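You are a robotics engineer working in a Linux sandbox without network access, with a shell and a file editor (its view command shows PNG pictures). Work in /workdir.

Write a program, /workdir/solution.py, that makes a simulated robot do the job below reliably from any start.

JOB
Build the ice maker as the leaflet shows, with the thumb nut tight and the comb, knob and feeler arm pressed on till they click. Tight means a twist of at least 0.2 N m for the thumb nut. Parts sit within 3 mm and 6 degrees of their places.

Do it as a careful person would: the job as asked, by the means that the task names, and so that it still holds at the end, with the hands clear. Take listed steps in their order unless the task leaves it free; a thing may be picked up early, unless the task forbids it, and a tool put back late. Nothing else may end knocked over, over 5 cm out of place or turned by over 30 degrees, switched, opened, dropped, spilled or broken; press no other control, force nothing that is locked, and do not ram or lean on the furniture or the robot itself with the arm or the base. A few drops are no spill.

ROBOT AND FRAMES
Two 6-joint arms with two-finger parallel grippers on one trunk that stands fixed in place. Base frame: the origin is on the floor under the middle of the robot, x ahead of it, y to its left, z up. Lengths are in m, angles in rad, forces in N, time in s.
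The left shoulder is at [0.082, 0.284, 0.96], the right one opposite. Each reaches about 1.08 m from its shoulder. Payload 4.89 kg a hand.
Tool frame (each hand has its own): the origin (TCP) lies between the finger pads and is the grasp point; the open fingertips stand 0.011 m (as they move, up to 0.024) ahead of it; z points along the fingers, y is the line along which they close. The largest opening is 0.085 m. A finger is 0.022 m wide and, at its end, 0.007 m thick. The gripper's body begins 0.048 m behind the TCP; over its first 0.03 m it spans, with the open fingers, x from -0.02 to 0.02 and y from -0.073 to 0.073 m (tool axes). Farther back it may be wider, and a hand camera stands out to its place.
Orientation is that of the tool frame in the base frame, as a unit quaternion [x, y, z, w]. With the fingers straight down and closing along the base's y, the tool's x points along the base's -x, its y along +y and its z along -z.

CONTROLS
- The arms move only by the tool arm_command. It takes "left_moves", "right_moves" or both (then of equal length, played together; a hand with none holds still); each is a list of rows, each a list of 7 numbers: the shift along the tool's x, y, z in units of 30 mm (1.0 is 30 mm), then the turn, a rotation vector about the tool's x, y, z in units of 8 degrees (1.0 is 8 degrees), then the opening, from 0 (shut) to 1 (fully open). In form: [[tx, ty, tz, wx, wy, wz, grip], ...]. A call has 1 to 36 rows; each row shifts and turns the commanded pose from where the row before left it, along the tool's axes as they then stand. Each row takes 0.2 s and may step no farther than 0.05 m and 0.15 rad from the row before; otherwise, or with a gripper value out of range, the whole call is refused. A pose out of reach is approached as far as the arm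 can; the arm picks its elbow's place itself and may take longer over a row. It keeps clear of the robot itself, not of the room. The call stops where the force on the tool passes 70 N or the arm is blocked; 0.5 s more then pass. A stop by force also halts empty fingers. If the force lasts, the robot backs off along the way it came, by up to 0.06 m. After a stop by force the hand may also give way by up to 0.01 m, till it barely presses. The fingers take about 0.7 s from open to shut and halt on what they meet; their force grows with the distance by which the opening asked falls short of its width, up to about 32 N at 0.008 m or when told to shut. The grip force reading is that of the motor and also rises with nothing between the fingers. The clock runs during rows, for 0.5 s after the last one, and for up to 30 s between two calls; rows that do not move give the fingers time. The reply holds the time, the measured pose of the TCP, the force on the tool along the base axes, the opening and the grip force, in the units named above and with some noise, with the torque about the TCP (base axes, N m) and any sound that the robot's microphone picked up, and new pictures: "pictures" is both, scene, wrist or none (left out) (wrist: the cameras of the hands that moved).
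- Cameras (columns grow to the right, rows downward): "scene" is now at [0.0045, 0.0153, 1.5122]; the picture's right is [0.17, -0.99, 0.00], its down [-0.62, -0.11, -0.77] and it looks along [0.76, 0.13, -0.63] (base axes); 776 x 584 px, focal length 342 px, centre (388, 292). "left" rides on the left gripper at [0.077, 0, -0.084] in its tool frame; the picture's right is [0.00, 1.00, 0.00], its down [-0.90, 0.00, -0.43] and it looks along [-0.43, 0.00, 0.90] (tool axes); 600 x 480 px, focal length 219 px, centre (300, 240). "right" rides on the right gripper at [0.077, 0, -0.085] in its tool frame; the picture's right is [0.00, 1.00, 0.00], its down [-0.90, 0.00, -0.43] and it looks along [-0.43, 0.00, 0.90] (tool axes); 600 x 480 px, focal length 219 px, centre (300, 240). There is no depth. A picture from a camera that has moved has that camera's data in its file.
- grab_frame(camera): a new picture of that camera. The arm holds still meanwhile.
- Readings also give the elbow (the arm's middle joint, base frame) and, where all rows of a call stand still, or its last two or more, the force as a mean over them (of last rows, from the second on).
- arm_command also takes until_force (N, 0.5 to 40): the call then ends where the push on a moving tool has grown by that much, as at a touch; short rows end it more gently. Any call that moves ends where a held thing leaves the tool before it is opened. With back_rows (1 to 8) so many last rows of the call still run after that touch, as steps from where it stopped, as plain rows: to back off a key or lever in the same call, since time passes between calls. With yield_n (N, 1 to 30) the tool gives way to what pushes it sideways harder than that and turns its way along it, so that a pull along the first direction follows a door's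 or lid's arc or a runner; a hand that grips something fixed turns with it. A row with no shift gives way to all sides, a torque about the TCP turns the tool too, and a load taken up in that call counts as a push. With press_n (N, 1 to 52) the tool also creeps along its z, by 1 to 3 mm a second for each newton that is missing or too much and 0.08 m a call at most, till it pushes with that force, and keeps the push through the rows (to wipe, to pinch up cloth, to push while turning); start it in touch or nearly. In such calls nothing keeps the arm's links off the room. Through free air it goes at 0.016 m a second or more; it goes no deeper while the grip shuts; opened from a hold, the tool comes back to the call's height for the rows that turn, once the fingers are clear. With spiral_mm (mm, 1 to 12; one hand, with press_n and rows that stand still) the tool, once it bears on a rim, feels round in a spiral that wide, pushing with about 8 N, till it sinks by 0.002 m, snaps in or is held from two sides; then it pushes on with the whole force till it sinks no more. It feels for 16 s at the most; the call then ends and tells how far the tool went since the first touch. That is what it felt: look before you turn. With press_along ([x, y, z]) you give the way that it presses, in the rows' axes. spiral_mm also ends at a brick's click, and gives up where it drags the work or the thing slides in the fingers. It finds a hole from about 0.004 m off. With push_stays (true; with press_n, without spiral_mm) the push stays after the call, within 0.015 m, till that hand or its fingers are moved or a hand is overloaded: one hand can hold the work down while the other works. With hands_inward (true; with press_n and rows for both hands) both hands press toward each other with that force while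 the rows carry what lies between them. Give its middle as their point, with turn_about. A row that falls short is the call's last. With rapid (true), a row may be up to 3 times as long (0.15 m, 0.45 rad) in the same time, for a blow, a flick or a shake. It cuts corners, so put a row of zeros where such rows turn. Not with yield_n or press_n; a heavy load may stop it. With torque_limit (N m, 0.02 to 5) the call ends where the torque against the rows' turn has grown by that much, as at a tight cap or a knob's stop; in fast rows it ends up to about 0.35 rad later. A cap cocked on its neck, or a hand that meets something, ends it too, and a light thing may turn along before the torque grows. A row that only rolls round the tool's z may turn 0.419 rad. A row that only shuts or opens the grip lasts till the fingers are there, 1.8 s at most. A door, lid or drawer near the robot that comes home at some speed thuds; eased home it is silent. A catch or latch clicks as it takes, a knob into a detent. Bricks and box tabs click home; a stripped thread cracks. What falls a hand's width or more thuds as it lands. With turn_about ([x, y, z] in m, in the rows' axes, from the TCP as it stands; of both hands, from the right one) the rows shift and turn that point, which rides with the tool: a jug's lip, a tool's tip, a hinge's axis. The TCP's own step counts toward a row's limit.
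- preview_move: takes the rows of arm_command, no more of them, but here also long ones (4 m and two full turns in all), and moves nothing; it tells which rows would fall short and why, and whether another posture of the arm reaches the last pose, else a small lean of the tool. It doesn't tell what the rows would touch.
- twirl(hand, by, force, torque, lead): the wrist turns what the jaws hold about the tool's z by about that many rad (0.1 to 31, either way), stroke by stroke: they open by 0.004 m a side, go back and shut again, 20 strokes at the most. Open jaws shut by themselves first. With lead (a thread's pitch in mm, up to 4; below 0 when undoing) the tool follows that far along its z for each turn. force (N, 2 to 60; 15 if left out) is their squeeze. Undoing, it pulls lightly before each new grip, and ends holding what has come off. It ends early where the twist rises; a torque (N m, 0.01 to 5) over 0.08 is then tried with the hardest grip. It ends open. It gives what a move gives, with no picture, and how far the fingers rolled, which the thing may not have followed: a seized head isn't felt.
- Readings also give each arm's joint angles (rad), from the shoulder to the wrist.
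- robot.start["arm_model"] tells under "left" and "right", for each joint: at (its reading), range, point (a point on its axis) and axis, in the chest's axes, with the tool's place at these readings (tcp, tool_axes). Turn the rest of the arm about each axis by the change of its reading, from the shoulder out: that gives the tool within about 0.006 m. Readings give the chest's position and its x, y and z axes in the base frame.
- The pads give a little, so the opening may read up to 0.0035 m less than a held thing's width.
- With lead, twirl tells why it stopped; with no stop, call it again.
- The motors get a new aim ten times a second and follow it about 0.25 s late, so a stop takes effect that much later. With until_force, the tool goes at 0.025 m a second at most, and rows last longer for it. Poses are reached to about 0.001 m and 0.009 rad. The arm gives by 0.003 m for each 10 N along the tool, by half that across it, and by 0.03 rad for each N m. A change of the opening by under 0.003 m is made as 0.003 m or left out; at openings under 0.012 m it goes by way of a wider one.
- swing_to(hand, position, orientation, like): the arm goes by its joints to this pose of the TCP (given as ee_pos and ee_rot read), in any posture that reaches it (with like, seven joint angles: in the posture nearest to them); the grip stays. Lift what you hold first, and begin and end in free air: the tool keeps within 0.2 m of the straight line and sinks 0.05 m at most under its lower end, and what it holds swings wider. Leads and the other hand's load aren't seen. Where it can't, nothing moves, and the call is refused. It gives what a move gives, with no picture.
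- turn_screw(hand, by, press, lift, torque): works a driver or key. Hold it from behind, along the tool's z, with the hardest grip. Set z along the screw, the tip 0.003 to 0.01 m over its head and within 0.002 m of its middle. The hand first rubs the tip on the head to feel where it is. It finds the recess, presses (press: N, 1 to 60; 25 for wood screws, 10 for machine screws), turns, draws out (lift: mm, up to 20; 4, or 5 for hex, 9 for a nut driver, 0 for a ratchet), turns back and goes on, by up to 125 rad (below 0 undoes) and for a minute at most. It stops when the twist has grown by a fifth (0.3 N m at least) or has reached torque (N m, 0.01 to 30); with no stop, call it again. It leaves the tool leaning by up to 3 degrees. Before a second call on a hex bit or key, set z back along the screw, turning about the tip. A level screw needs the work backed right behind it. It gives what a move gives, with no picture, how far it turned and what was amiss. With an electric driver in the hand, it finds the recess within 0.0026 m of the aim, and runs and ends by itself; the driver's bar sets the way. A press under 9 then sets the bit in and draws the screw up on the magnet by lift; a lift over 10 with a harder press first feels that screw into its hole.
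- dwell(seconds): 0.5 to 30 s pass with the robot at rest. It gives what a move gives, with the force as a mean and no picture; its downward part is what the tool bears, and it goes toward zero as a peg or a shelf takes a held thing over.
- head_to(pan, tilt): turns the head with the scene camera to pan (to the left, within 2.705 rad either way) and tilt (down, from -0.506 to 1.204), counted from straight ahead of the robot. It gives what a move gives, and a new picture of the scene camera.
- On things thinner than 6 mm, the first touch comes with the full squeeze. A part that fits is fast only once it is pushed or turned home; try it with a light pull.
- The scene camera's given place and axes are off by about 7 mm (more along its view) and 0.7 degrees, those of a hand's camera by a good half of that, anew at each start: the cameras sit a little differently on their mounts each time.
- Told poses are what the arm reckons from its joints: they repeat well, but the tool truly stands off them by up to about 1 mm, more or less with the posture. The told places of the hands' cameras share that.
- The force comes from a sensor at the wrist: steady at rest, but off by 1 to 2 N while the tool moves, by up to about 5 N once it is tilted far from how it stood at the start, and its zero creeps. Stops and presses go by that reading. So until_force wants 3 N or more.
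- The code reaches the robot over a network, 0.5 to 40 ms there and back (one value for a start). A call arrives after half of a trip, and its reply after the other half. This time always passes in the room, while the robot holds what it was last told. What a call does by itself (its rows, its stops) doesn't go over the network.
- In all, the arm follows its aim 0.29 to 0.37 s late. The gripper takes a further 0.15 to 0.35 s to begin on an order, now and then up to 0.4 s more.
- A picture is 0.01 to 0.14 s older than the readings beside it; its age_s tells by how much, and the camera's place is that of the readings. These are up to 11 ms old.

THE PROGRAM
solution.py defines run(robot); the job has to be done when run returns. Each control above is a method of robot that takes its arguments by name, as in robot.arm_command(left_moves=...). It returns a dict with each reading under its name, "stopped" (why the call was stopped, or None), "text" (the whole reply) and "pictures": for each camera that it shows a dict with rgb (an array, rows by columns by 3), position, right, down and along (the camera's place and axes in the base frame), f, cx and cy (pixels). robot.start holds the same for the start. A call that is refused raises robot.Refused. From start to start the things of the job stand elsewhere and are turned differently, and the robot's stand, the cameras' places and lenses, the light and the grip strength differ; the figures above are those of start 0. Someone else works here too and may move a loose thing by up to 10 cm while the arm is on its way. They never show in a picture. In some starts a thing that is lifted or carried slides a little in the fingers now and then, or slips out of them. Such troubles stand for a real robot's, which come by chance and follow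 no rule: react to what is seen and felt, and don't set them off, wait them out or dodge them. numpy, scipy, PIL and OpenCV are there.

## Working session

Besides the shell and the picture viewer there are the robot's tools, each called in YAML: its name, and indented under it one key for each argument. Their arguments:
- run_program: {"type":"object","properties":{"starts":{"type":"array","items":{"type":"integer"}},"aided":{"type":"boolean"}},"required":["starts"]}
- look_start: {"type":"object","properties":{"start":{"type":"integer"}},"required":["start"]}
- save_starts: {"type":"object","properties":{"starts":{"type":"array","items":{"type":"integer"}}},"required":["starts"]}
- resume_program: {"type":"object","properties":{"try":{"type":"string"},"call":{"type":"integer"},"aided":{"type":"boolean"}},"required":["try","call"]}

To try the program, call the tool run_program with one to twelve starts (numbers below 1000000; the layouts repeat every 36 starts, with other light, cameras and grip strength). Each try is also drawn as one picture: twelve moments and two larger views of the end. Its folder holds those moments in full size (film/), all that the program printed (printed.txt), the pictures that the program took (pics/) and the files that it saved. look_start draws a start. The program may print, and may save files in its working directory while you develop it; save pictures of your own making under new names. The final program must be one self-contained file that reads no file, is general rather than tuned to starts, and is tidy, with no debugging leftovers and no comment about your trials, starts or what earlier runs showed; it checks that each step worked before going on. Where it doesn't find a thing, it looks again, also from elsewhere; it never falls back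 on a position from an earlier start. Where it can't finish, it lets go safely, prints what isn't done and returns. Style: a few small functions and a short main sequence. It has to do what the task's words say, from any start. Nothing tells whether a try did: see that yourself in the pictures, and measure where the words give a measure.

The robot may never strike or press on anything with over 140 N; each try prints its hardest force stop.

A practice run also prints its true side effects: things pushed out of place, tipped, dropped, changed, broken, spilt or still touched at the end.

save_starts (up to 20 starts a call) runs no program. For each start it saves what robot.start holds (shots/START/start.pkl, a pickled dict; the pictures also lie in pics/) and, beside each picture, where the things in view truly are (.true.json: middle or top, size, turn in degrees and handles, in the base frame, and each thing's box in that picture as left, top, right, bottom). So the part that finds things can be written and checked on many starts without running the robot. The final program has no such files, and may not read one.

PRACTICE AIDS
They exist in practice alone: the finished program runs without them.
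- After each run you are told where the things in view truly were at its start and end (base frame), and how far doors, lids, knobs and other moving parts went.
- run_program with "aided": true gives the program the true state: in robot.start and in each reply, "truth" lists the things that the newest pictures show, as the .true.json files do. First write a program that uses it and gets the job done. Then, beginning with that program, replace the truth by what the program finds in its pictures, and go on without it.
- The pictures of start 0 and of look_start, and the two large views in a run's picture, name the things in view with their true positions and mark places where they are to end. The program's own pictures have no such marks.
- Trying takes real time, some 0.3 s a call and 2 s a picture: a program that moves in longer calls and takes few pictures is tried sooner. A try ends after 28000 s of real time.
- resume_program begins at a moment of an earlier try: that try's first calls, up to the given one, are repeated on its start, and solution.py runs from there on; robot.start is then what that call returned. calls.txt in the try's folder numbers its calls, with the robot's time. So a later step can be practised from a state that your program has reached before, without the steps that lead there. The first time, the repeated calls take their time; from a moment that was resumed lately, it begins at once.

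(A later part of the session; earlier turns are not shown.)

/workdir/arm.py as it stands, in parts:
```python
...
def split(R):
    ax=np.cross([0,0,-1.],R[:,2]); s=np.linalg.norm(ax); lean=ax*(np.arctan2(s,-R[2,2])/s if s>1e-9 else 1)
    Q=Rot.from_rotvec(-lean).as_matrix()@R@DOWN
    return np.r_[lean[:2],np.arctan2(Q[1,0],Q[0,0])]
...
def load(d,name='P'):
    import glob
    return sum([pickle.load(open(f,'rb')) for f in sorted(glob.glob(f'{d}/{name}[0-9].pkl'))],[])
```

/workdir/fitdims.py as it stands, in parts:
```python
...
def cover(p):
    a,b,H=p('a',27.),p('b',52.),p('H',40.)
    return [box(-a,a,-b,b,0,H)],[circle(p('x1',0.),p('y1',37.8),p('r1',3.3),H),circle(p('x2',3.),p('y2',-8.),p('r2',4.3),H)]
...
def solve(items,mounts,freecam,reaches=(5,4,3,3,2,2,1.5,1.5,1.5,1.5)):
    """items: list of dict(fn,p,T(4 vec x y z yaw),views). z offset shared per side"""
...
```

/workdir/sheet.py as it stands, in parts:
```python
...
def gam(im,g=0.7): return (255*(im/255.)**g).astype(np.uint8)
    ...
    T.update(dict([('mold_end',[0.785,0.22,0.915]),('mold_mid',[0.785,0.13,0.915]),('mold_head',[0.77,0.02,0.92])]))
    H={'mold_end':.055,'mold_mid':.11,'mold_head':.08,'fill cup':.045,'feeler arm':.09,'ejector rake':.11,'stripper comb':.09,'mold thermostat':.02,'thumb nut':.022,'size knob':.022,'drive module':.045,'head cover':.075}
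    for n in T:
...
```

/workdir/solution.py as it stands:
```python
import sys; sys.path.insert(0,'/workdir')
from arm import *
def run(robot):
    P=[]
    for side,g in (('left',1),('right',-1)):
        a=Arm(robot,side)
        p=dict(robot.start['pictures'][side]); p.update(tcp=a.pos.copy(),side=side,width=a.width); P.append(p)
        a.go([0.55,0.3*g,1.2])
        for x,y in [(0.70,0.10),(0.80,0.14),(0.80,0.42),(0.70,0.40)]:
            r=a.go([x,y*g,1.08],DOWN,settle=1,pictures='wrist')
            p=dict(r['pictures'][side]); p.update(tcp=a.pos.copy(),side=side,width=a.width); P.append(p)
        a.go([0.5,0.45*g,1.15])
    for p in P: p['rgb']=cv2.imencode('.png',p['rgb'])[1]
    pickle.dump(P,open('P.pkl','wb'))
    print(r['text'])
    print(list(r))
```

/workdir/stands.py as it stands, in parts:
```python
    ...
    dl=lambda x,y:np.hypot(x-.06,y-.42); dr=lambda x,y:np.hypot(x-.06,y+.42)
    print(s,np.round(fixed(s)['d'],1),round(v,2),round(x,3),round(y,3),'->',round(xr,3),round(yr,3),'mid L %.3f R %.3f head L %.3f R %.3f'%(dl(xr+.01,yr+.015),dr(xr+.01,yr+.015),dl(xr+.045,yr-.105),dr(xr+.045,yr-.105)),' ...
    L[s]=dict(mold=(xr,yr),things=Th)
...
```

View /workdir/v/a.jpg

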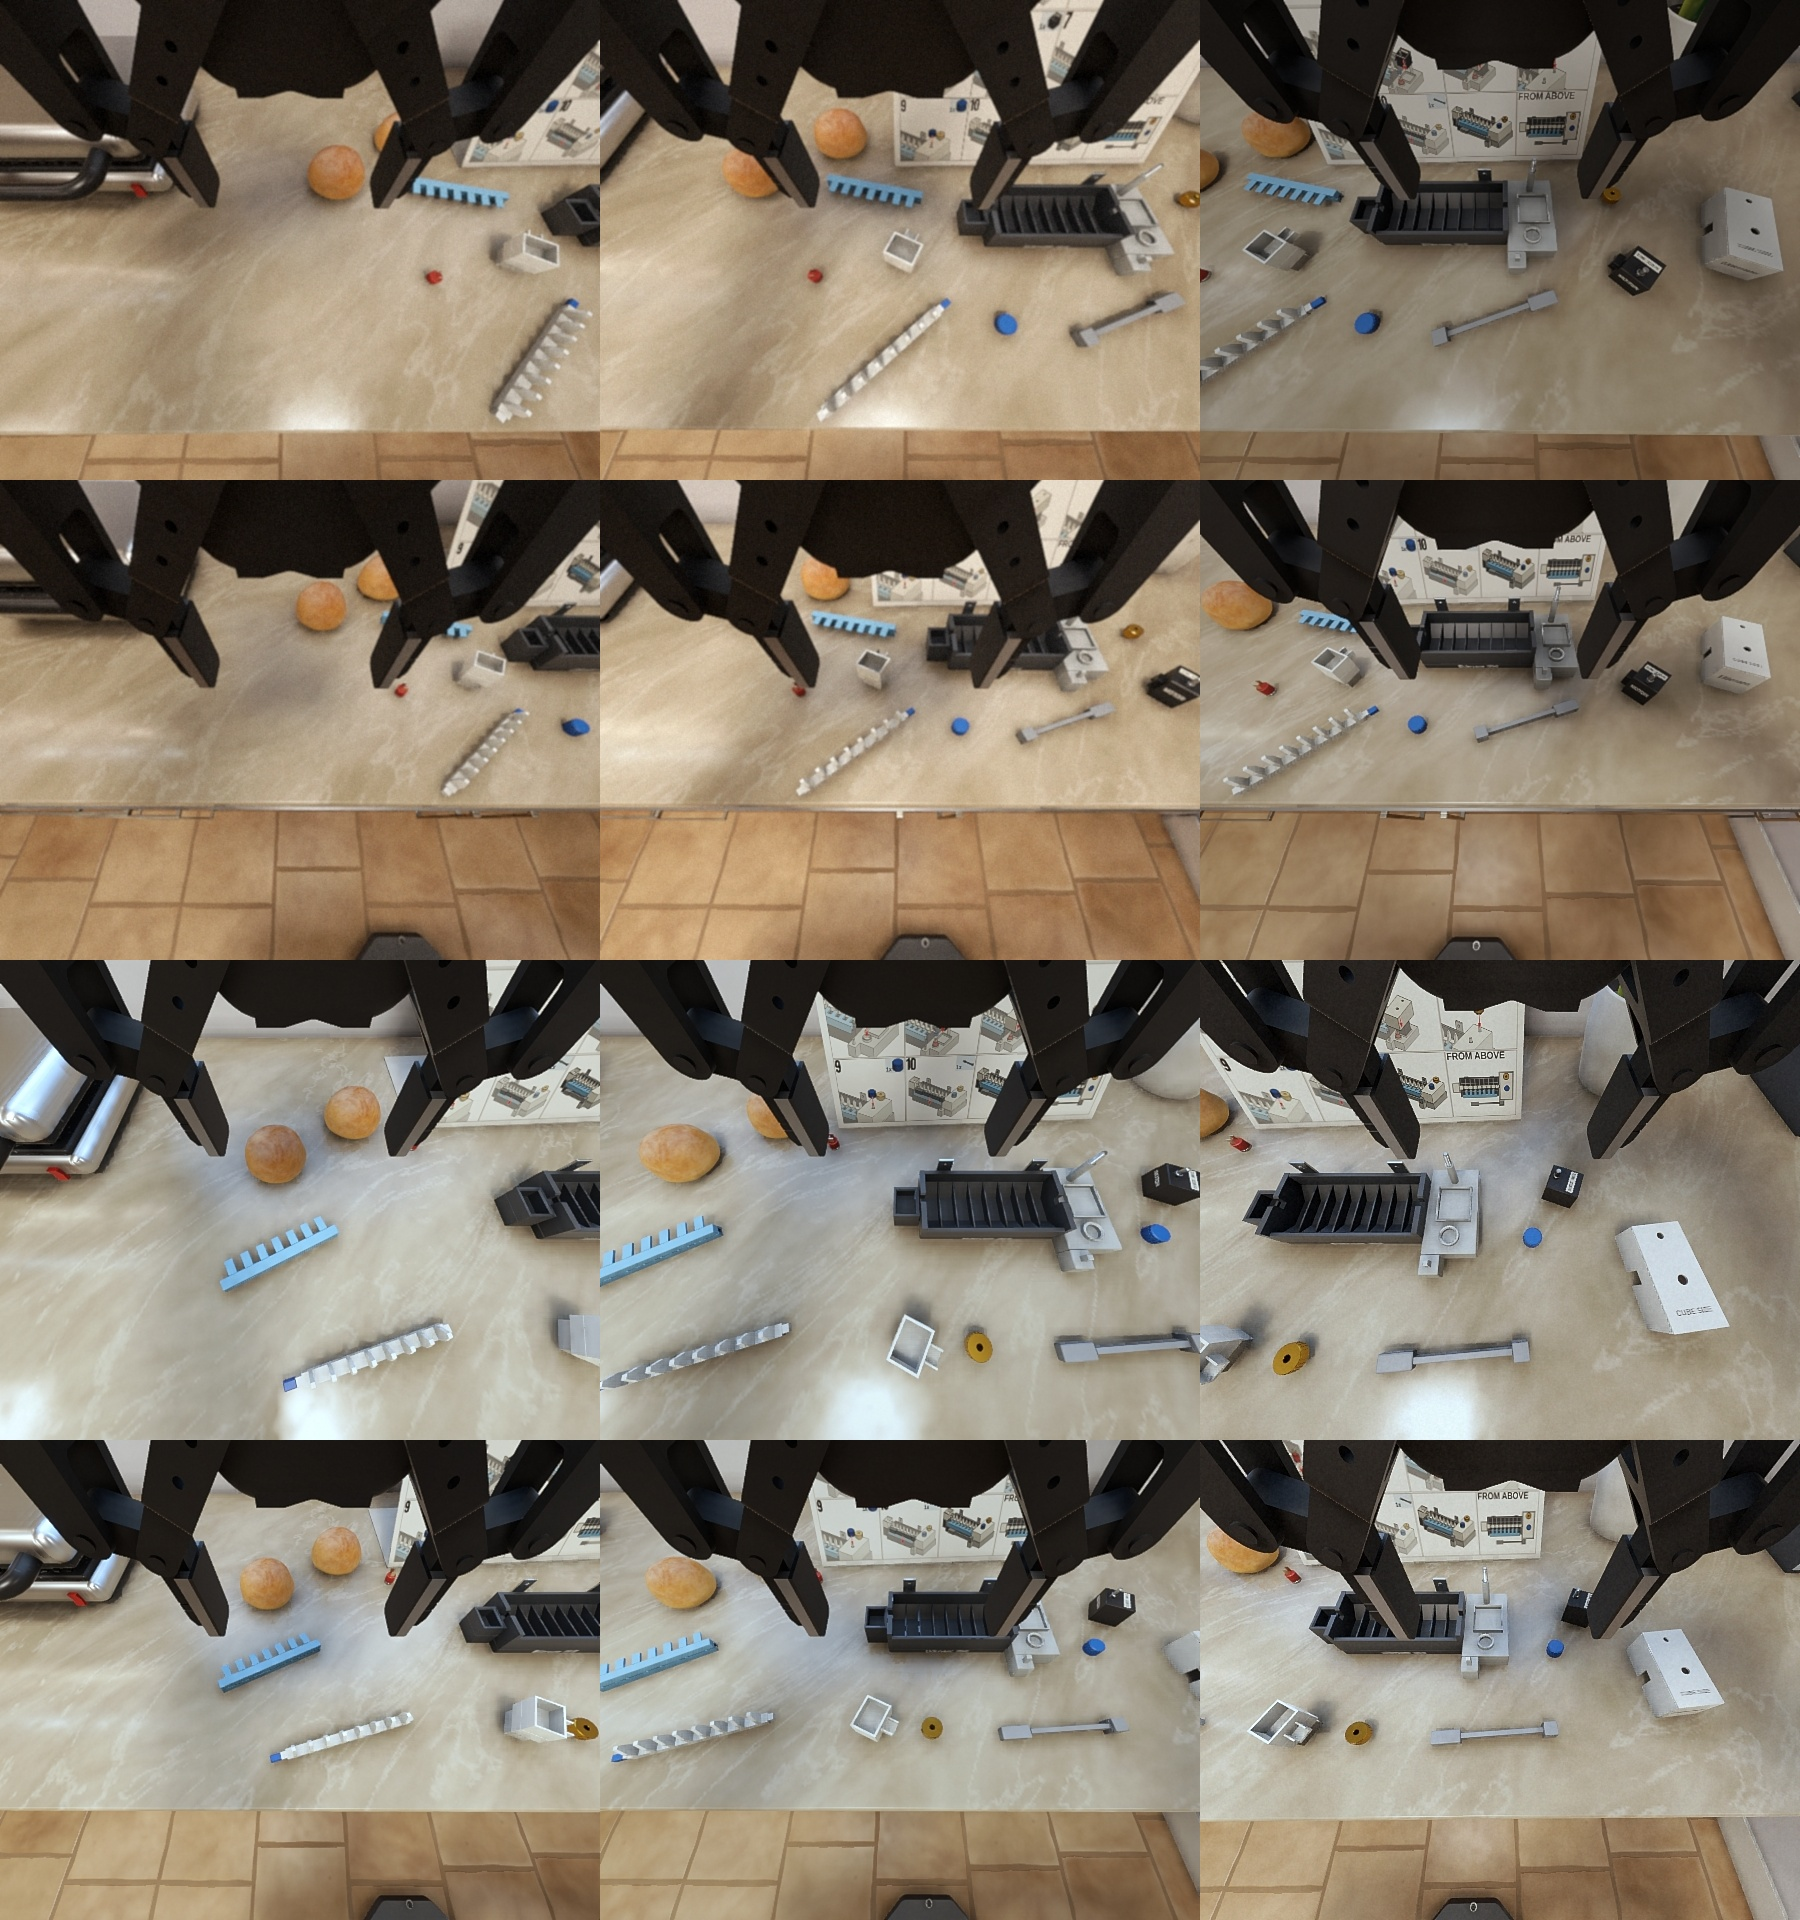

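```bash
mkdir -p /workdir/src && cd /workdir && cat > src/a_geometry.py <<'E'
"""Builds the ice maker of the leaflet, part by part.

Every part is found by laying a model of its edges on the hand cameras' pictures. It is then
gripped from above, measured again in the fingers, lowered into its place and checked.
Lengths are in mm and angles in degrees; a pose is a 4 x 4 matrix.
"""
from dataclasses import dataclass
from functools import cache, cached_property

import cv2
import numpy as np
from numpy.linalg import inv, norm
from scipy.spatial.transform import Rotation

COUNTER = 885.0


class Mishap(Exception):
    """A step did not work out."""


# ---------------------------------------------------------------- poses and solids

def pose(shift=(0, 0, 0), turn=(0, 0, 0)):
    T = np.eye(4)
    T[:3, :3] = Rotation.from_rotvec(turn, degrees=True).as_matrix()
    T[:3, 3] = shift
    return T


def flat(x=0, y=0, z=0, yaw=0):
    return pose((x, y, z), (0, 0, yaw))


def turn_of(T):
    return Rotation.from_matrix(T[:3, :3]).as_rotvec(degrees=True)


def yaw_of(T):
    return np.degrees(np.arctan2(T[1, 0], T[0, 0]))


def tilt_of(T):
    return np.degrees(np.arccos(np.clip(T[2, 2], -1, 1)))


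def carry(T, points):
    return np.asarray(points) @ T[:3, :3].T + T[:3, 3]


def unit(v):
    return v / (norm(v, axis=-1, keepdims=True) + 1e-12)


def oblong(x0, x1, y0, y1, z):
    return np.array([(x0, y0, z), (x1, y0, z), (x1, y1, z), (x0, y1, z)], float)


def circle(x, y, r, z, corners=32):
    a = np.arange(corners) * 2 * np.pi / corners
    return np.c_[x + r * np.cos(a), y + r * np.sin(a), np.full(corners, z)]


def box(x0, x1, y0, y1, z0, z1):
    return oblong(x0, x1, y0, y1, z0), oblong(x0, x1, y0, y1, z1)


def disc(x, y, r, z0, z1):
    return circle(x, y, r, z0), circle(x, y, r, z1)


def slab(x0, x1, outline):
    return tuple(np.array([(x, y, z) for y, z in outline], float) for x in (x0, x1))


class Shape:
    """Convex prisms and level marks on them, with points strung along their edges."""

    def __init__(self, solids, marks=(), blank=None, gap=2.0):
        planes, edges, self.first = [], [], []
        for low, high in solids:
            low2, high2 = np.roll(low, -1, 0), np.roll(high, -1, 0)
            cap = unit(np.cross(low[1] - low[0], low[2] - low[1]))
            normals = np.vstack([unit(np.cross(low2 - low, high - low)), cap, cap])
            on = np.vstack([low, low[0], high[0]])
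            normals *= np.sign(((on - (low + high).mean(0) / 2) * normals).sum(1))[:, None]
            self.first.append(len(planes))
            planes += list(np.c_[normals, (normals * on).sum(1)])
            side = normals[:-2]
            for a, b, other in ((low, low2, normals[-2]), (high, high2, normals[-1]),
                                (low, high, np.roll(side, 1, 0))):
                edges.append(np.stack([a, b, side, other + 0 * side], 1))
        for mark in marks:
            up = 0 * mark + (0, 0, 1)
            edges.append(np.stack([mark, np.roll(mark, -1, 0), up, up], 1))
        self.planes, edges = np.array(planes), np.vstack(edges)
        self.corners = np.vstack([np.vstack(solid) for solid in solids])
        self.middle = (self.corners.min(0) + self.corners.max(0)) / 2

        counts = np.maximum(1, norm(edges[:, 1] - edges[:, 0], axis=1) / gap).round().astype(int)
        a, b, n1, n2 = np.repeat(edges, counts, 0).transpose(1, 0, 2)
        points = a + (b - a) * np.concatenate([(np.arange(n) + 0.5) / n for n in counts])[:, None]
        bend = (n1 * n2).sum(1)
        beyond = [self.holds(points + 0.4 * way) for way in (n1 + n2, n1 - n2, n2 - n1)]
        keep = (beyond[0] == beyond[1]) & (beyond[0] == beyond[2]) | (bend > 0.85)
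        if blank:
            keep &= ~Shape([blank], gap=99).holds(points)
        self.points, self.along = points[keep], unit(b - a)[keep]
        self.faces = n1[keep], n2[keep]
        self.rounded = ((bend > 0.85) & (bend < 0.9999))[keep]

    def holds(self, points, margin=0.0):
        over = points @ self.planes[:, :3].T - self.planes[:, 3]
        return (np.maximum.reduceat(over, self.first, 1) < margin).any(1)

    def hides(self, points, eye):
        rate = (eye - points) @ self.planes[:, :3].T + 1e-12
        cut = (self.planes[:, 3] - 0.15 - points @ self.planes[:, :3].T) / rate
        enter = np.maximum.reduceat(np.where(rate < 0, cut, 0), self.first, 1)
        leave = np.minimum.reduceat(np.where(rate > 0, cut, 1), self.first, 1)
        return (enter < leave).any(1)

    def seen_from(self, eye):
        one, two = (((eye - self.points) * face).sum(1) > 0 for face in self.faces)
        k = np.flatnonzero(np.where(self.rounded, one != two, one | two))
        return k[~self.hides(self.points[k], eye)]


def clash(one, T1, two, T2, margin):
    """Whether two shapes at these poses come nearer to each other than the margin."""
    for a, b, T in ((one, two, inv(T1) @ T2), (two, one, inv(T2) @ T1)):
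        points = carry(T, b.points)
        near = ((points > a.corners.min(0) - margin) & (points < a.corners.max(0) + margin)).all(1)
        if near.any() and a.holds(points[near], margin).any():
            return True
    return False


def tip_length(width):
    """How far the fingertips stand ahead of the TCP; they swing forward as they close."""
    return np.sqrt(57.15 ** 2 - (width / 2 - 5.2) ** 2) - 32.3


@cache
def hand_shape(width):
    h, tip = width / 2, tip_length(width)
    solids = [box(-21, 21, -45, 45, -80, -47), box(-38, 38, -45, 45, -200, -78)]
    for s in (1, -1):
        solids += [box(-11.2, 11.2, s * h, s * (h + 7), tip - 38, tip),
                   slab(-8, 8, [(s * (h + 7), tip - 3), (s * (h + 10), tip - 5),
                                (s * (h + 17), tip - 38), (s * (h + 7), tip - 38)]),
                   slab(-20, 20, [(s * (h + 1), tip - 38), (s * (h + 8), tip - 30),
                                  (s * (h + 34), tip - 44), (s * 70, -75), (s * 6, -75)])]
    return Shape(solids, gap=4)
E
cat > src/b_parts.py <<'E'


# ---------------------------------------------------------------- the kit

@dataclass(eq=False)
class Part:
    name: str
    shape: Shape
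    tints: list                 # (colour, points that show it)
    place: tuple = (0, 0, 0)    # of its origin, in the mold's frame
    grips: tuple = ()           # fingertips' x, y, z, the yaw of their closing line, the width held
    play: float = 12.0          # how much wider than that the fingers open
    period: int = 360           # the turn after which it looks the same; 0 if it is round
    entry: float = 0.0          # how far above its place it is clear of what it goes into
    button: tuple = ()          # where it is pressed till it clicks


def row(xs, y, z):
    return np.array([(x, y, z) for x in xs], float)


def mold_shape():
    solids = [box(-79, 79, -38, -33.7, 0, 34.8), box(-79, 79, 33, 38, 0, 45),
              box(-117.5, -86.5, -19.4, 19.4, 0, 35), box(85.3, 146.6, -55.7, 55.7, 0, 24),
              box(85.2, 106.6, -77.7, -55.8, 0, 24), box(93, 99, -70, -64, 24, 36),
              box(98.8, 139.2, -18.3, 26.3, 24, 30), disc(116, -36, 11.2, 24, 30),
              disc(116, 38, 4.8, 24, 62.8), disc(116, 38, 2.4, 62.8, 82)]
    for s in (1, -1):
        solids += [box(s * 79, s * 85, -38, 38, 0, 33), box(s * 46.4, s * 63.6, 38, 40.6, 29, 64.5)]
        solids += [slab(x, x + 6, [(s * 38, 33), (s * 38, 45), (s * 6.3, 45), (s * 4.4, 43.1),
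                                   (s * 4.4, 33)]) for x in (-85, 79)]
    marks = [oblong(-114.9, -89.1, -16.8, 16.8, 35), oblong(100.6, 137.4, -16.5, 24.5, 30),
             circle(116, -36, 8.3, 30)]
    return Shape(solids, marks, blank=box(-80, 80, -35, 34, -1, 31))


def rake_shape():
    blade = [(-6, 8.3), (6, 8.3), (6, 19), (2.1, 30.2), (-2.1, 30.2), (-6, 19)]
    return Shape([box(-78.4, 78.4, -6, 6, 0, 8.3), box(-85, -78.4, -4, 4, 0, 7.2),
                  box(78.4, 85, -4, 4, 0, 7.2), box(85, 98, -3.4, 3.4, 0, 6.1)]
                 + [slab(x - 2.1, x + 2.1, blade) for x in 19.7 * np.arange(-3.5, 4)])


def cup_shape():
    return Shape([box(-15, 15, -19, 19, 16.5, 45.4), box(-10.9, 10.9, -14.7, 14.7, 0, 16.5),
                  box(15, 29.1, -8, 8, 28.3, 30.3), box(15, 29.1, -8, -6, 30.3, 38.2),
                  box(15, 29.1, 6, 8, 30.3, 38.2)], [oblong(-12.8, 12.8, -16.8, 16.8, 45.4)])


def comb_shape():
    return Shape([box(-74.8, 74.8, -5.9, 5.9, 7.4, 15.8), box(-74.8, 74.8, -5.9, -2.8, 0, 7.4),
                  box(-74.8, 74.8, 2.8, 5.9, 0, 7.4)]
                 + [box(x - 4.9, x + 4.9, 5.9, 23.8, 13.7, 15.8) for x in 19.7 * np.arange(-3, 4)])


def module_shape():
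    return Shape([box(-17.8, 17.8, -19.7, 19.7, 0, 35.4), disc(0, -12, 4.1, 35.4, 39.8),
                  disc(0, -12, 3, 39.8, 50), box(-26.8, -17.8, -12.4, 4.4, 17, 23.1),
                  box(-26.8, -17.8, -12.4, -8.5, 7.9, 17), box(-26.8, -17.8, 0.5, 4.4, 7.9, 17)],
                 [oblong(-15.1, 15.1, 3.7, 12.1, 35.4)])


def round_grips(z, width):
    return tuple((0, 0, z, yaw, width) for yaw in range(0, 180, 15))


MOLD = Part("mold", mold_shape(),
            [("dark", row(range(-70, 71, 28), 0, 25)), ("pale", row((112, 126), -48, 24))],
            grips=((35, 0, 18, 90, 76), (20, 0, 18, 90, 76)), play=9)
RAKE = Part("ejector rake", rake_shape(),
            [("pale", row(range(-60, 61, 20), 0, 8)), ("blue", row((90, 94), 0, 5))],
            (0, 0, 33), ((0, 0, 3, 90, 12),), entry=12)
CUP = Part("fill cup", cup_shape(), [("pale", oblong(-14, 14, -18, 18, 44))],
           (-102, 0, 18.5), ((0, 0, 23, 90, 38),), entry=17)
COMB = Part("stripper comb", comb_shape(), [("blue", row(range(-60, 61, 20), 0, 15))],
            (0, -36, 27.5), ((0, 17.6, 8, 0, 49.2),), play=3, entry=8, button=(0, 0, 15.8))
THERMOSTAT = Part("thermostat", Shape([disc(0, 0, 7.8, 0, 15)] + [
    box(x - 0.4, x + 0.4, -3, 3, 15, 22.7) for x in (-3.9, 3.9)]),
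    [("red", circle(0, 0, 5, 11, 6))], (116, -36, 24), round_grips(7.5, 16), period=180, entry=6)
MODULE = Part("drive module", module_shape(),
              [("dark", oblong(-12, 12, -14, -2, 35)), ("pale", row((-13, 13), 8, 35.4))],
              (119, 4, 24), ((0, 0, 24.5, 0, 35.6),), entry=10)
COVER = Part("head cover", Shape([box(-26.8, 26.8, -51.7, 51.7, 0, 40)],
                                 [circle(0, 37.8, 3.6, 40), circle(3, -8.1, 4.8, 40)]),
             [("pale", oblong(-18, 18, -22, 22, 40)),
              ("dark", np.array([(0, 37.8, 40), (3, -8.1, 40)]))],
             (116, 0, 24), ((0, 0, 24, 0, 53.6),), play=8, entry=58)
NUT = Part("thumb nut", Shape([disc(0, 0, 12.4, 6.2, 16.4), disc(0, 0, 4.9, 0, 6.2)],
                              [circle(0, 0, 3.2, 16.4)]),
           [("gold", circle(0, 0, 8, 15, 6))], (116, 38, 64), round_grips(5, 24.6), period=0, entry=18)
KNOB = Part("size knob", Shape([disc(0, 0, 11.2, 0, 13.6)]), [("blue", circle(0, 0, 7, 12, 6))],
            (119, -8, 65), round_grips(3, 22.2), period=0, entry=9, button=(0, 0, 14))
FEELER = Part("feeler arm", Shape([box(-7.9, 7.9, -7.9, 7.9, 0, 16.8),
                                   box(-105.5, -7.9, -2.8, 2.8, 0.5, 11.7),
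                                   box(-139.2, -105.5, -7.6, 7.6, 0, 11.3)]),
              [("pale", row((0, -115, -130), 0, 11))], (96, -67, 24), ((-22, 0, 2.5, 90, 5.6),),
              entry=12, button=(0, 0, 16.8))
STEPS = (RAKE, CUP, COMB, THERMOSTAT, MODULE, COVER, NUT, KNOB, FEELER)
E
cat > src/c_vision.py <<'E'


# ---------------------------------------------------------------- seeing

MOUNT = pose((76.85, -0.14, -84.6), (0, -25.5, 0)) @ flat(yaw=90)
HAND_OUTLINE = np.array([       # stretches of the open hand's outline, in the tool frame
    (-10.97, 42.74, -24.19, -10.98, 42.77, 5.0), (-5.0, 42.71, 11.16, 6.0, 42.59, 10.91),
    (10.95, 43.18, 7.66, 10.96, 47.61, 7.84), (11.04, 49.05, 5.99, 11.03, 49.09, 0.02),
    (8.17, 58.11, -30.84, 7.42, 63.29, -32.25), (12.1, 73.6, -42.62, 12.39, 71.57, -56.28),
    (-11.93, 60.46, -53.34, -11.98, 61.91, -42.4), (17.7, 39.07, -55.8, 17.63, 32.29, -63.76),
    (10.43, 6.5, -48.55, 10.63, 12.0, -48.5)]).reshape(-1, 2, 3)
LYING = (30, 30, 0.7, 0.3, 0.3, 30)     # how far a thing on the counter may be off a guess
CELL = 2.0


def sample(image, uv):
    uv = uv.astype(np.float32)
    return cv2.remap(image, uv[..., 0], uv[..., 1], cv2.INTER_CUBIC, borderMode=cv2.BORDER_REPLICATE)


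def grain(rgb):
    """Edge direction at each pixel as cosine and sine of its double; near 0 where no edge is."""
    log = cv2.GaussianBlur(np.log(np.maximum(rgb, 0) + 25), (0, 0), 0.7)
    gx, gy = cv2.Sobel(log, -1, 1, 0, scale=1 / 8), cv2.Sobel(log, -1, 0, 1, scale=1 / 8)
    xx, yy, xy = ((a * b).mean(2) for a, b in ((gx, gx), (gy, gy), (gx, gy)))
    return np.dstack([xx - yy, 2 * xy]) / (xx + yy + 0.02 ** 2)[..., None]


def doubled(n):
    return np.stack([n[..., 0] ** 2 - n[..., 1] ** 2, 2 * n[..., 0] * n[..., 1]], -1)


class View:
    """One picture of a hand camera, with the pose that the hand had."""

    def __init__(self, picture, tcp, mount, width):
        self.rgb = picture["rgb"].astype(np.float32)
        self.f, self.centre = picture["f"], np.array([picture["cx"], picture["cy"]]) - 0.5
        told = np.stack([picture["right"], picture["down"], picture["along"]], 1)
        self.tool = pose(tcp, turn_of(told @ MOUNT[:3, :3].T))
        self.camera = self.tool @ mount
        self.hand = hand_shape(round(width)), self.tool

    def pixel(self, points):
        local = carry(inv(self.camera), points)
        return self.centre + self.f * local[..., :2] / np.maximum(local[..., 2:], 10)

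    def shows(self, points, others):
        """Which of these points are in the picture and hidden by none of the other things."""
        seen = (abs(self.pixel(points) - self.centre) < self.centre - 3).all(1)
        for shape, T in others:
            seen &= ~shape.hides(carry(inv(T), points), (inv(T) @ self.camera)[:3, 3])
        return seen

    def across(self, points, along):
        """Pixels of these edge points and the edges' normals there."""
        uv = self.pixel(points)
        return uv, unit(self.pixel(points + 0.1 * along) - uv) @ [[0, -1], [1, 0]]

    def edges_of(self, shape, T, others):
        k = shape.seen_from((inv(T) @ self.camera)[:3, 3])
        points, along = carry(T, shape.points[k]), shape.along[k] @ T[:3, :3].T
        end_on = abs((unit(points - self.camera[:3, 3]) * along).sum(1)) > 0.96
        keep = self.shows(points, [self.hand, *others]) & ~end_on
        return points[keep], along[keep]

    def nearest_edge(self, uv, n, reach):
        """Distance along n to the likeliest edge within reach (pixels), and its contrast."""
        s = np.arange(-2 * reach - 2, 2 * reach + 2.5) / 2
        line, side = uv[:, None] + s[:, None] * n[:, None], n[:, None] @ [[0, 1], [-1, 0]]
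        profile = sum(sample(self.rgb, line + d * side) for d in (-1, 0, 1)) / 3
        slope = norm(profile[:, 2:] - profile[:, :-2], axis=2) / np.sqrt(3)
        a, b, c, s = slope[:, :-2], slope[:, 1:-1], slope[:, 2:], s[2:-2]
        merit = np.where((b > a) & (b >= c), np.sqrt(b) * np.exp(-(s / reach) ** 2), 0)
        best = np.arange(len(uv)), merit.argmax(1)
        a, b, c = a[best], b[best], c[best]
        return s[best[1]] + np.clip((a - c) / (a - 2 * b + c - 1e-6), -1, 1) / 4, b * (merit[best] > 0)

    def pull(self, points, along, about, reach):
        """Normal equations for the shift and turn that bring edge points onto the picture's edges."""
        uv, n = self.across(points, along)
        off, contrast = self.nearest_edge(uv, n, reach)
        weight = contrast ** 2 / (contrast ** 2 + 64) / (1 + (4 * off / reach) ** 2)
        depth = carry(inv(self.camera), points)[:, 2:]
        push = np.c_[self.f * n, -(n * (uv - self.centre)).sum(1)] / depth @ self.camera[:3, :3].T
        axes = about[:3, :3]
        J = np.c_[push @ axes, np.radians(np.cross(points - about[:3, 3], push)) @ axes]
        return J.T * weight @ J, J.T @ (weight * off)

    @cached_property
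    def grain(self):
        return grain(self.rgb)

    @cached_property
    def clear(self):
        """1 at the pixels that the hand does not cover."""
        uv = np.dstack(np.meshgrid(*(np.arange(1.5, n, 4) for n in self.rgb.shape[1::-1])))
        far = carry(self.camera, 300 * np.dstack([(uv - self.centre) / self.f, 1 + 0 * uv[..., 0]]))
        clear = self.shows(far.reshape(-1, 3), [self.hand]).reshape(uv.shape[:2])
        return cv2.resize(cv2.erode(clear.astype(np.float32), None), None, fx=4, fy=4)


def calibrate(picture):
    """The camera's true pose on the hand, from the outline of the open fingers."""
    view = View(picture, (0, 0, 0), MOUNT, 85)
    view.camera = MOUNT
    start, end = HAND_OUTLINE[:, None, 0], HAND_OUTLINE[:, None, 1]
    points = (start + (end - start) * np.linspace(0.04, 0.96, 14)[:, None]).reshape(-1, 3)
    along = np.repeat(unit(end - start)[:, 0], 14, 0)
    points, along = np.vstack([points, points * (1, -1, 1)]), np.vstack([along, along * (-1, 1, -1)])
    log = cv2.GaussianBlur(np.log(view.rgb.mean(2) + 20), (0, 0), 2)
    slope = np.dstack([cv2.Sobel(log, -1, 1, 0), cv2.Sobel(log, -1, 0, 1)])
    slope /= norm(slope, axis=2, keepdims=True) + 0.4
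    shifts = np.mgrid[-9:10, -9:10, -20:21:2].reshape(3, -1).T @ MOUNT[:3, :3].T
    merit = (sample(slope, view.pixel(points - shifts[:, None])) * view.across(points, along)[1]).sum((1, 2))
    about, stiff = pose(MOUNT[:3, 3]), np.diag(1 / np.square((10, 10, 10, 0.6, 0.6, 0.6)))
    move = np.r_[-shifts[merit.argmax()], 0, 0, 0]
    for reach in (5, 4, 3, 3, 2, 2, 1.5, 1.5):
        moved = carry(about @ pose(move[:3], move[3:]) @ inv(about), points)
        uv, n = view.across(moved, along)
        bright, dark = sample(view.rgb, np.stack([uv + reach * n, uv - reach * n])).mean(2)
        keep = (bright > dark + 15) & view.shows(moved, [])
        H, b = view.pull(moved[keep], along[keep], about, reach)
        move += np.linalg.solve(H + stiff, b - stiff @ move)
    return about @ inv(pose(move[:3], move[3:])) @ inv(about) @ MOUNT


def fit(shape, T, views, spread=LYING, others=(), reaches=(5, 4, 3, 2, 1.5, 1.5), about=None):
    """Moves a shape from pose T, as far as spread allows, till its edges lie on the pictures'."""
    about = pose(carry(T, shape.middle)) if about is None else about
    stiff, move, start = np.diag(1 / np.square(spread)), np.zeros(6), inv(about) @ T
    for i, reach in enumerate(reaches):
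        if i % 3 == 0:
            edges = [(view, *view.edges_of(shape, T, others)) for view in views]
            edges = [(v, carry(inv(T), p), d @ T[:3, :3]) for v, p, d in edges if len(p)]
        H, b = stiff, -stiff @ move
        for view, points, along in edges:
            more = view.pull(carry(T, points), along @ T[:3, :3].T, about @ pose(move[:3]), reach)
            H, b = H + more[0], b + more[1]
        move = move + np.linalg.solve(H, b)
        T = about @ pose(move[:3], move[3:]) @ start
    return T


def likeness(shape, T, views, others=()):
    """How well the pictures show the shape's edges at this pose: 0 for not at all, up to 1."""
    votes = []
    for view in views:
        points, along = view.edges_of(shape, T, others)
        if len(points):
            uv, n = view.across(points, along)
            votes += list((sample(view.grain, uv[None])[0] * doubled(n)).sum(1))
    return sum(votes) / (len(votes) + 5)
E
cat > mk.sh <<'E'
#!/bin/bash
cd /workdir; cat src/[a-h]_*.py > sol.py
if [ "$1" = final ]; then cp sol.py solution.py; elif [ -n "$1" ]; then cat sol.py src/hooks.py $2 > solution.py; fi
E
chmod +x mk.sh; ./mk.sh
cat > dev.py <<'E'
import sol as S, pickle, cv2, numpy as np, glob, time
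from sol import *
from sheet import tile,gam
np.set_printoptions(suppress=True,linewidth=200,precision=2)
LAY=pickle.load(open('/workdir/layouts.pkl','rb'))
NAMES={'mold':('ice mold',(-13.3,10.6)),'ejector rake':('ejector rake',(-6.5,0)),'fill cup':('fill cup',(-7,0)),'stripper comb':('stripper comb',(0,-9)),'thermostat':('mold thermostat',(0,0)),'drive module':('drive module',(4.5,0)),'head cover':('head cover',(0,0)),'thumb nut':('thumb nut',(0,0)),'size knob':('size knob',(0,0)),'feeler arm':('feeler arm',(66,0))}
def truth(start):
    L=LAY[start%36]; out={}
    for p in (MOLD,)+STEPS:
        n,o=NAMES[p.name]; t=L['things'].get(n) if p is not MOLD else dict(centre=L['mold'],yaw=-90)
        if t: out[p]=flat(t['centre'][0]*1e3,t['centre'][1]*1e3,885,t['yaw'])@flat(*o)
    return out
def ov(start):
    P=pickle.load(open(f'/workdir/data/ov/{start}.pkl','rb')); V=[]; M={}
    for i,p in enumerate(P):
        p['rgb']=cv2.imdecode(p['rgb'],1)
        if i%5==0: M[p['side']]=calibrate(p)
        else: V.append(View(p,p['tcp']*1e3,M[p['side']],85))
    return V,M
STARTS=[37, 39, 41, 42, 48, 51, 56, 60, 63, 65, 67, 70]
def overlay(v,items,size=500,half=None,others=(),centre=None):
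    E=[v.across(*e) for e in (v.edges_of(s,T,[o for o in list(items)+list(others) if o[0] is not s]) for s,T in items) if len(e[0])]
    if not E: return np.zeros((size,size,3),np.uint8)
    uv=np.vstack([e[0] for e in E]); n=np.vstack([e[1] for e in E]); u0=E[0][0]
    c=(u0.min(0)+u0.max(0))/2 if centre is None else v.pixel(np.array(centre)); h=half or np.ptp(u0,axis=0).max()/2+10; s=size/2/h
    im=gam(cv2.warpAffine(v.rgb.astype(np.uint8)[...,::-1],np.array([[s,0,size/2-s*c[0]],[0,s,size/2-s*c[1]]]),(size,size),flags=cv2.INTER_CUBIC))
    off,g=v.nearest_edge(uv,n,1.5)
    for q,o,gg in zip((uv-c)*s+size/2,off,g): cv2.circle(im,tuple((q*16).round().astype(int).tolist()),14,(0,255,0) if abs(o)<.6 and gg>3 else (0,0,255),-1,cv2.LINE_AA,4)
    return im[::-1,::-1].copy()
def err(A,B):
    D=inv(A)@B; return np.r_[D[:3,3],turn_of(D)]
E
cat > t1.py <<'E'
from dev import *
L,ms=pickle.load(open('grip.pkl','rb')); E=[]
for s in range(1,36):
    d=pickle.load(open(f'shots/{s}/start.pkl','rb'))
    for j,side in enumerate(['left','right']): E.append(err(MOUNT,calibrate(d['pictures'][side]))-ms[2*s+j])
print('calib vs batch',np.std(E,0),np.abs(E).max(0))
R={}; C={}
for s in STARTS:
    V,M=ov(s); T=truth(s)
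    for p in T:
        oth=[(q.shape,T[q]) for q in T if q is not p]
        F=fit(p.shape,T[p],V,others=oth); R.setdefault(p.name,[]).append(np.r_[err(T[p],F),likeness(p.shape,F,V,oth)])
        for c,X in p.tints:
            for v in V:
                X2=carry(F,X)
                if v.shows(X2,[v.hand]+oth).all(): C.setdefault((p.name,c),[]).append(np.median(sample(v.rgb,v.pixel(X2)[None])[0],0))
    for v in V: C.setdefault(('counter',''),[]).append(np.median(v.rgb[170:260,100:500],(0,1)))
for n in R: r=np.array(R[n]); print(n,r.mean(0),r.std(0),r[:,6].min())
for k in C:
    c=np.log(np.array(C[k])+10); f=np.c_[c[:,0]-c[:,1],c[:,1]-c[:,2],np.array(C[k]).max(1)]; print(k,*np.percentile(f,[1,50,99],axis=0).T)
E
time python3 t1.py
```

```text
calib vs batch [0.01 0.01 0.   0.01 0.   0.  ] [0.06 0.02 0.02 0.02 0.02 0.01]
mold [-1.26  0.31  0.71 -0.24  0.02 -0.05  0.73] [0.35 0.47 0.37 0.12 0.06 0.04 0.02] 0.7065455493238488
ejector rake [0.33 0.12 0.76 0.02 0.   0.11 0.55] [0.57 0.39 0.36 0.14 0.07 0.29 0.05] 0.4593525567776415
fill cup [ 0.14 -0.11  0.48  0.03 -0.05  0.04  0.65] [0.49 0.58 0.39 0.09 0.09 0.2  0.06] 0.5535055958417835
stripper comb [ 0.13  0.32  0.67  0.1   0.03 -0.14  0.75] [0.56 0.38 0.49 0.17 0.12 0.28 0.05] 0.642815070867931
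thermostat [ 0.02 -0.12 -0.08  0.02  0.   -1.31  0.51] [0.58 0.4  0.32 0.02 0.04 1.74 0.03] 0.4740706101166393
drive module [-0.18 -0.08  0.26  0.1  -0.01  0.27  0.73] [0.42 0.6  0.37 0.12 0.21 0.29 0.04] 0.6194183022764452
head cover [ 0.59 -0.26  0.55  0.12 -0.18 -0.05  0.86] [0.5  0.58 0.29 0.09 0.17 0.31 0.04] 0.7898369522980101
thumb nut [-0.23 -0.17 -0.02 -0.01  0.01 -2.43  0.83] [0.59 0.41 0.37 0.04 0.02 6.21 0.06] 0.6852695423820316
size knob [0.19 0.12 0.1  0.   0.   2.96 0.88] [0.52 0.66 0.39 0.02 0.02 5.07 0.02] 0.8549908021057518
feeler arm [-0.12 -0.19  0.29 -0.04  0.05 -0.18  0.73] [0.59 0.53 0.45 0.17 0.09 0.29 0.03] 0.6878218100382922
('mold', 'dark') [-0.14 -0.08  0.01] [-0.26 -0.11  0.  ] [ 9.29 35.6  73.05]
('mold', 'pale') [-0.09 -0.05  0.02] [-0.1  -0.02  0.05] [112.77 177.77 217.38]
('ejector rake', 'pale') [-0.09 -0.04  0.05] [-0.08 -0.01  0.07] [127.91 191.9  230.72]
('ejector rake', 'blue') [-0.84 -0.6  -0.  ] [-0.6  -0.47  0.02] [145.82 198.55 233.19]
('fill cup', 'pale') [-0.07 -0.04  0.04] [-0.06 -0.01  0.06] [159.82 210.31 257.54]
('stripper comb', 'blue') [-0.45 -0.33 -0.26] [-0.23 -0.17 -0.13] [167.15 226.38 248.88]
('thermostat', 'red') [0.57 0.79 0.97] [-0.04  0.09  0.24] [101.29 145.21 186.19]
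('drive module', 'dark') [-0.12 -0.03  0.04] [-0.21 -0.07  0.01] [ 29.24  57.33 100.58]
('drive module', 'pale') [-0.06 -0.03  0.02] [-0.04  0.    0.05] [133.64 186.45 219.  ]
('head cover', 'pale') [-0.07 -0.05  0.01] [-0.08 -0.02  0.02] [136.41 212.26 247.88]
('head cover', 'dark') [-0.12  0.03  0.19] [-0.1   0.09  0.24] [ 13.07  40.45 110.83]
('thumb nut', 'gold') [0.02 0.24 0.34] [0.55 0.93 1.08] [ 83.16 134.11 230.82]
('size knob', 'blue') [-0.87 -0.66 -0.41] [-0.59 -0.5  -0.38] [143.79 190.26 225.02]
('feeler arm', 'pale') [-0.11 -0.06  0.02] [-0.14 -0.05  0.01] [115.42 173.48 213.39]
('counter', '') [-0.03  0.03  0.1 ] [-0.    0.08  0.18] [127.6  164.   194.15]
real	0m35.711s
user	0m42.193s
sys	0m2.937s
```

```bash
cd /workdir && cat > src/d_search.py <<'E'


def coloured(rgb, colour):
    r, g, b = np.moveaxis(np.log(np.maximum(rgb, 0) + 10), -1, 0)
    light = rgb.max(-1)
    return {"blue": b - r > 0.33, "red": r - g > 0.42, "gold": (g - b > 0.42) & (r - g < 0.42),
            "dark": light < 115,
            "pale": (light > 90) & (abs(r - g) < 0.2) & (abs(g - b) < 0.27)}[colour]


def tint_match(part, T, views, others=()):
    """The share of the part's points that show their colour, for the colour that fits worst."""
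    shares = []
    for colour, points in part.tints:
        points, hits = carry(T, points), []
        for view in views:
            rgb = sample(view.rgb, view.pixel(points)[None])[0]
            hits += list(coloured(rgb, colour)[view.shows(points, [view.hand, *others])])
        shares.append(np.mean(hits) if hits else 0.5)
    return min(shares)


class Chart:
    """The pictures laid onto level planes over a patch of the counter, as seen from above."""

    def __init__(self, views, low, high):
        self.views, self.low, self.layers = views, np.array(low, float), {}
        self.grid = np.dstack(np.meshgrid(*(np.arange(a, b, CELL / 2) for a, b in zip(low, high)),
                                          indexing="ij"))

    def layer(self, z):
        """Edge directions and colours at this height, each as a mean over the views."""
        if z not in self.layers:
            points = np.dstack([self.grid, np.full(self.grid.shape[:2], COUNTER + z)])
            total = weights = 0
            for view in self.views:
                uv = view.pixel(points).astype(np.float32)
                rgb = sample(view.rgb, uv)
                steep = (unit(view.camera[:3, 3] - points[::2, ::2])[..., 2:] ** 4).astype(np.float32)
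                weight = cv2.remap(view.clear, uv[::2, ::2], None, cv2.INTER_LINEAR)[..., None] * steep
                edges = cv2.GaussianBlur(grain(rgb), (0, 0), 1.2)
                total, weights = total + weight * np.dstack([edges, rgb])[::2, ::2], weights + weight
            self.layers[z] = total / (weights + 0.01)
        return self.layers[z]

    def guesses(self, part, rest, count=6):
        """The likeliest poses of a part that lies on the counter the way up that rest has."""
        shape, pad = part.shape, 90
        centred = pose(-carry(rest, shape.middle) * (1, 1, 0)) @ rest
        k = shape.seen_from(carry(inv(centred), (0, 0, 5000)))
        points, along = carry(centred, shape.points[k]), shape.along[k] @ centred[:3, :3].T
        k = np.flatnonzero((abs(along[:, 2]) < 0.5) & (points[:, 2] > 3))
        k = np.random.default_rng(0).permutation(k)[:70]
        points, along = points[k], along[k]
        step = min(15, 190 / norm(points[:, :2], axis=1).max())
        period = part.period if tilt_of(rest) < 1 else 360

        @cache
        def votes(z, what):
            layer = self.layer(z)
            if isinstance(what, str):
                return np.pad(coloured(layer[..., 2:], what).astype(np.float32), pad)
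            return np.pad(layer[..., :2] @ -np.float32([np.cos(what), np.sin(what)]), pad)

        found = []
        for yaw in np.arange(0, period + 0.1, step):
            S = flat(yaw=yaw)
            angles = np.round(np.arctan2(*doubled(carry(S, along)).T[::-1]) * 2) / 2
            terms = [(p, -a + np.pi - np.pi, 1 / len(points)) for p, a in zip(carry(S, points), angles)]
            terms += [(p, colour, 0.3 / len(spots) / len(part.tints))
                      for colour, spots in part.tints for p in carry(S @ centred, spots)]
            score = np.zeros(self.grid[::2, ::2].shape[:2], np.float32)
            for (x, y, z), what, weight in terms:
                i, j = pad + round(x / CELL), pad + round(y / CELL)
                part_votes = votes(4 * round(z / 4), what)[i:i + score.shape[0], j:j + score.shape[1]]
                cv2.scaleAdd(part_votes, weight, score, score)
            for _ in range(3):
                i, j = np.unravel_index(score.argmax(), score.shape)
                found.append((score[i, j], flat(*self.low + CELL * np.array((i, j)), COUNTER, yaw) @ centred))
                score[max(0, i - 6):i + 7, max(0, j - 6):j + 7] = -1
        poses = []
        for _, T in sorted(found, key=lambda f: -f[0]):
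            if all(gap_between(part, T, other) > 14 for other in poses):
                poses.append(T)
            if len(poses) == count:
                break
        return poses


def gap_between(part, T1, T2):
    """How far the part's corners move, at most, from one pose to the other."""
    corners = part.shape.corners if part.period == 360 else row((0,), 0, 0) + [(0, 0, 0), (0, 0, 15)]
    return norm(carry(T1, corners) - carry(T2, corners), axis=1).max()


def nearest_views(views, T, count=3):
    good = [v for v in views if v.shows(T[None, :3, 3], [v.hand])[0]]
    return sorted(good, key=lambda v: norm(v.camera[:3, 3] - T[:3, 3]))[:count]


def detect(part, chart, rests=(np.eye(4),)):
    """The part's pose with the merit of that finding."""
    best = 0, None
    for rest in rests:
        for T in chart.guesses(part, rest):
            views = nearest_views(chart.views, T @ pose(part.shape.middle))
            T = fit(part.shape, T, views, reaches=(4, 3, 2, 1.5))
            merit = likeness(part.shape, T, views) * (0.4 + 0.6 * tint_match(part, T, views))
            best = max(best, (merit, T), key=lambda found: found[0])
    return best
E
sed -i 's/(p, -a + np.pi - np.pi, 1/(p, -a, 1/' src/d_search.py
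./mk.sh; cat > t2.py <<'E'
from dev import *
import sys
for s in STARTS[:int(sys.argv[1])]:
    t0=time.time(); V,M=ov(s); T=truth(s); V=[V[i] for i in (1,2,5,6,0,4)]
    ch=Chart(V,(560,-620),(1040,660)); out=[]
    for p in (MOLD,)+STEPS:
        G=ch.guesses(p,np.eye(4)); ms=[]
        for g in G:
            views = nearest_views(ch.views, g @ pose(p.shape.middle)); F = fit(p.shape, g, views, reaches=(4, 3, 2, 1.5))
            ms.append((likeness(p.shape, F, views) * (0.4 + 0.6 * tint_match(p, F, views)), gap_between(p,F,T[p])<3.5 if p in T else True))
        out.append('%s %d:%.2f/%.2f'%(p.name.split()[-1][:4],[m[1] for m in ms+[(0,1)]].index(True),max([m for m,o in ms if o],default=0),max([m for m,o in ms if not o],default=0)))
    print(s,*out,'%.0fs'%(time.time()-t0),flush=True)
E
time python3 t2.py 12
```

```text
37 mold 6:0.00/0.01 rake 6:0.00/0.08 cup 6:0.00/0.04 comb 6:0.00/-0.13 ther 6:0.00/0.09 modu 6:0.00/-0.02 cove 6:0.00/-0.04 nut 3:0.00/0.09 knob 3:0.00/0.03 arm 6:0.00/-0.07 16s
39 mold 6:0.00/0.02 rake 6:0.00/0.02 cup 6:0.00/0.05 comb 6:0.00/-0.05 ther 0:0.36/0.05 modu 6:0.00/-0.03 cove 6:0.00/-0.02 nut 3:0.00/0.07 knob 3:0.00/0.06 arm 6:0.00/-0.10 17s
41 mold 6:0.00/0.01 rake 6:0.00/-0.00 cup 6:0.00/-0.03 comb 6:0.00/0.00 ther 6:0.00/0.03 modu 6:0.00/0.06 cove 6:0.00/-0.00 nut 3:0.00/0.12 knob 3:0.00/0.06 arm 6:0.00/-0.05 16s
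42 mold 6:0.00/-0.02 rake 6:0.00/0.09 cup 6:0.00/-0.00 comb 6:0.00/-0.10 ther 6:0.00/0.13 modu 6:0.00/0.06 cove 6:0.00/0.00 nut 3:0.00/0.13 knob 3:0.00/-0.04 arm 6:0.00/0.06 16s
48 mold 6:0.00/-0.02 rake 6:0.00/-0.02 cup 6:0.00/0.00 comb 6:0.00/-0.00 ther 6:0.00/0.04 modu 6:0.00/-0.02 cove 6:0.00/0.07 nut 3:0.00/0.12 knob 3:0.00/0.05 arm 6:0.00/-0.01 16s
51 mold 6:0.00/0.01 rake 6:0.00/-0.02 cup 6:0.00/-0.02 comb 6:0.00/-0.05 ther 0:0.14/0.00 modu 6:0.00/-0.06 cove 6:0.00/-0.03 nut 3:0.00/0.09 knob 3:0.00/0.05 arm 6:0.00/-0.09 16s
56 mold 6:0.00/-0.00 rake 6:0.00/-0.03 cup 6:0.00/0.04 comb 6:0.00/-0.05 ther 6:0.00/0.01 modu 6:0.00/0.02 cove 6:0.00/-0.01 nut 3:0.00/0.11 knob 3:0.00/0.01 arm 6:0.00/-0.14 17s
60 mold 6:0.00/-0.01 rake 6:0.00/0.01 cup 6:0.00/-0.04 comb 6:0.00/0.02 ther 6:0.00/0.02 modu 6:0.00/-0.02 cove 6:0.00/-0.02 nut 3:0.00/0.00 knob 3:0.00/0.03 arm 6:0.00/-0.03 16s
63 mold 6:0.00/-0.04 rake 6:0.00/-0.05 cup 6:0.00/-0.02 comb 6:0.00/-0.01 ther 6:0.00/0.03 modu 6:0.00/0.00 cove 6:0.00/-0.03 nut 3:0.00/0.10 knob 3:0.00/0.01 arm 6:0.00/-0.02 17s
65 mold 6:0.00/0.02 rake 6:0.00/0.06 cup 6:0.00/0.07 comb 6:0.00/-0.01 ther 6:0.00/0.02 modu 6:0.00/-0.01 cove 6:0.00/-0.02 nut 3:0.00/0.11 knob 3:0.00/-0.02 arm 6:0.00/-0.01 17s
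67 mold 6:0.00/0.03 rake 6:0.00/-0.02 cup 6:0.00/-0.03 comb 6:0.00/-0.07 ther 6:0.00/0.01 modu 6:0.00/-0.05 cove 6:0.00/-0.05 nut 3:0.00/0.15 knob 3:0.00/0.03 arm 6:0.00/-0.07 17s
70 mold 6:0.00/-0.03 rake 6:0.00/0.00 cup 6:0.00/0.05 comb 6:0.00/-0.11 ther 6:0.00/0.06 modu 6:0.00/0.01 cove 6:0.00/0.06 nut 3:0.00/0.13 knob 3:0.00/0.10 arm 6:0.00/-0.01 17s
real	3m18.435s
user	3m36.114s
sys	0m4.400s
```

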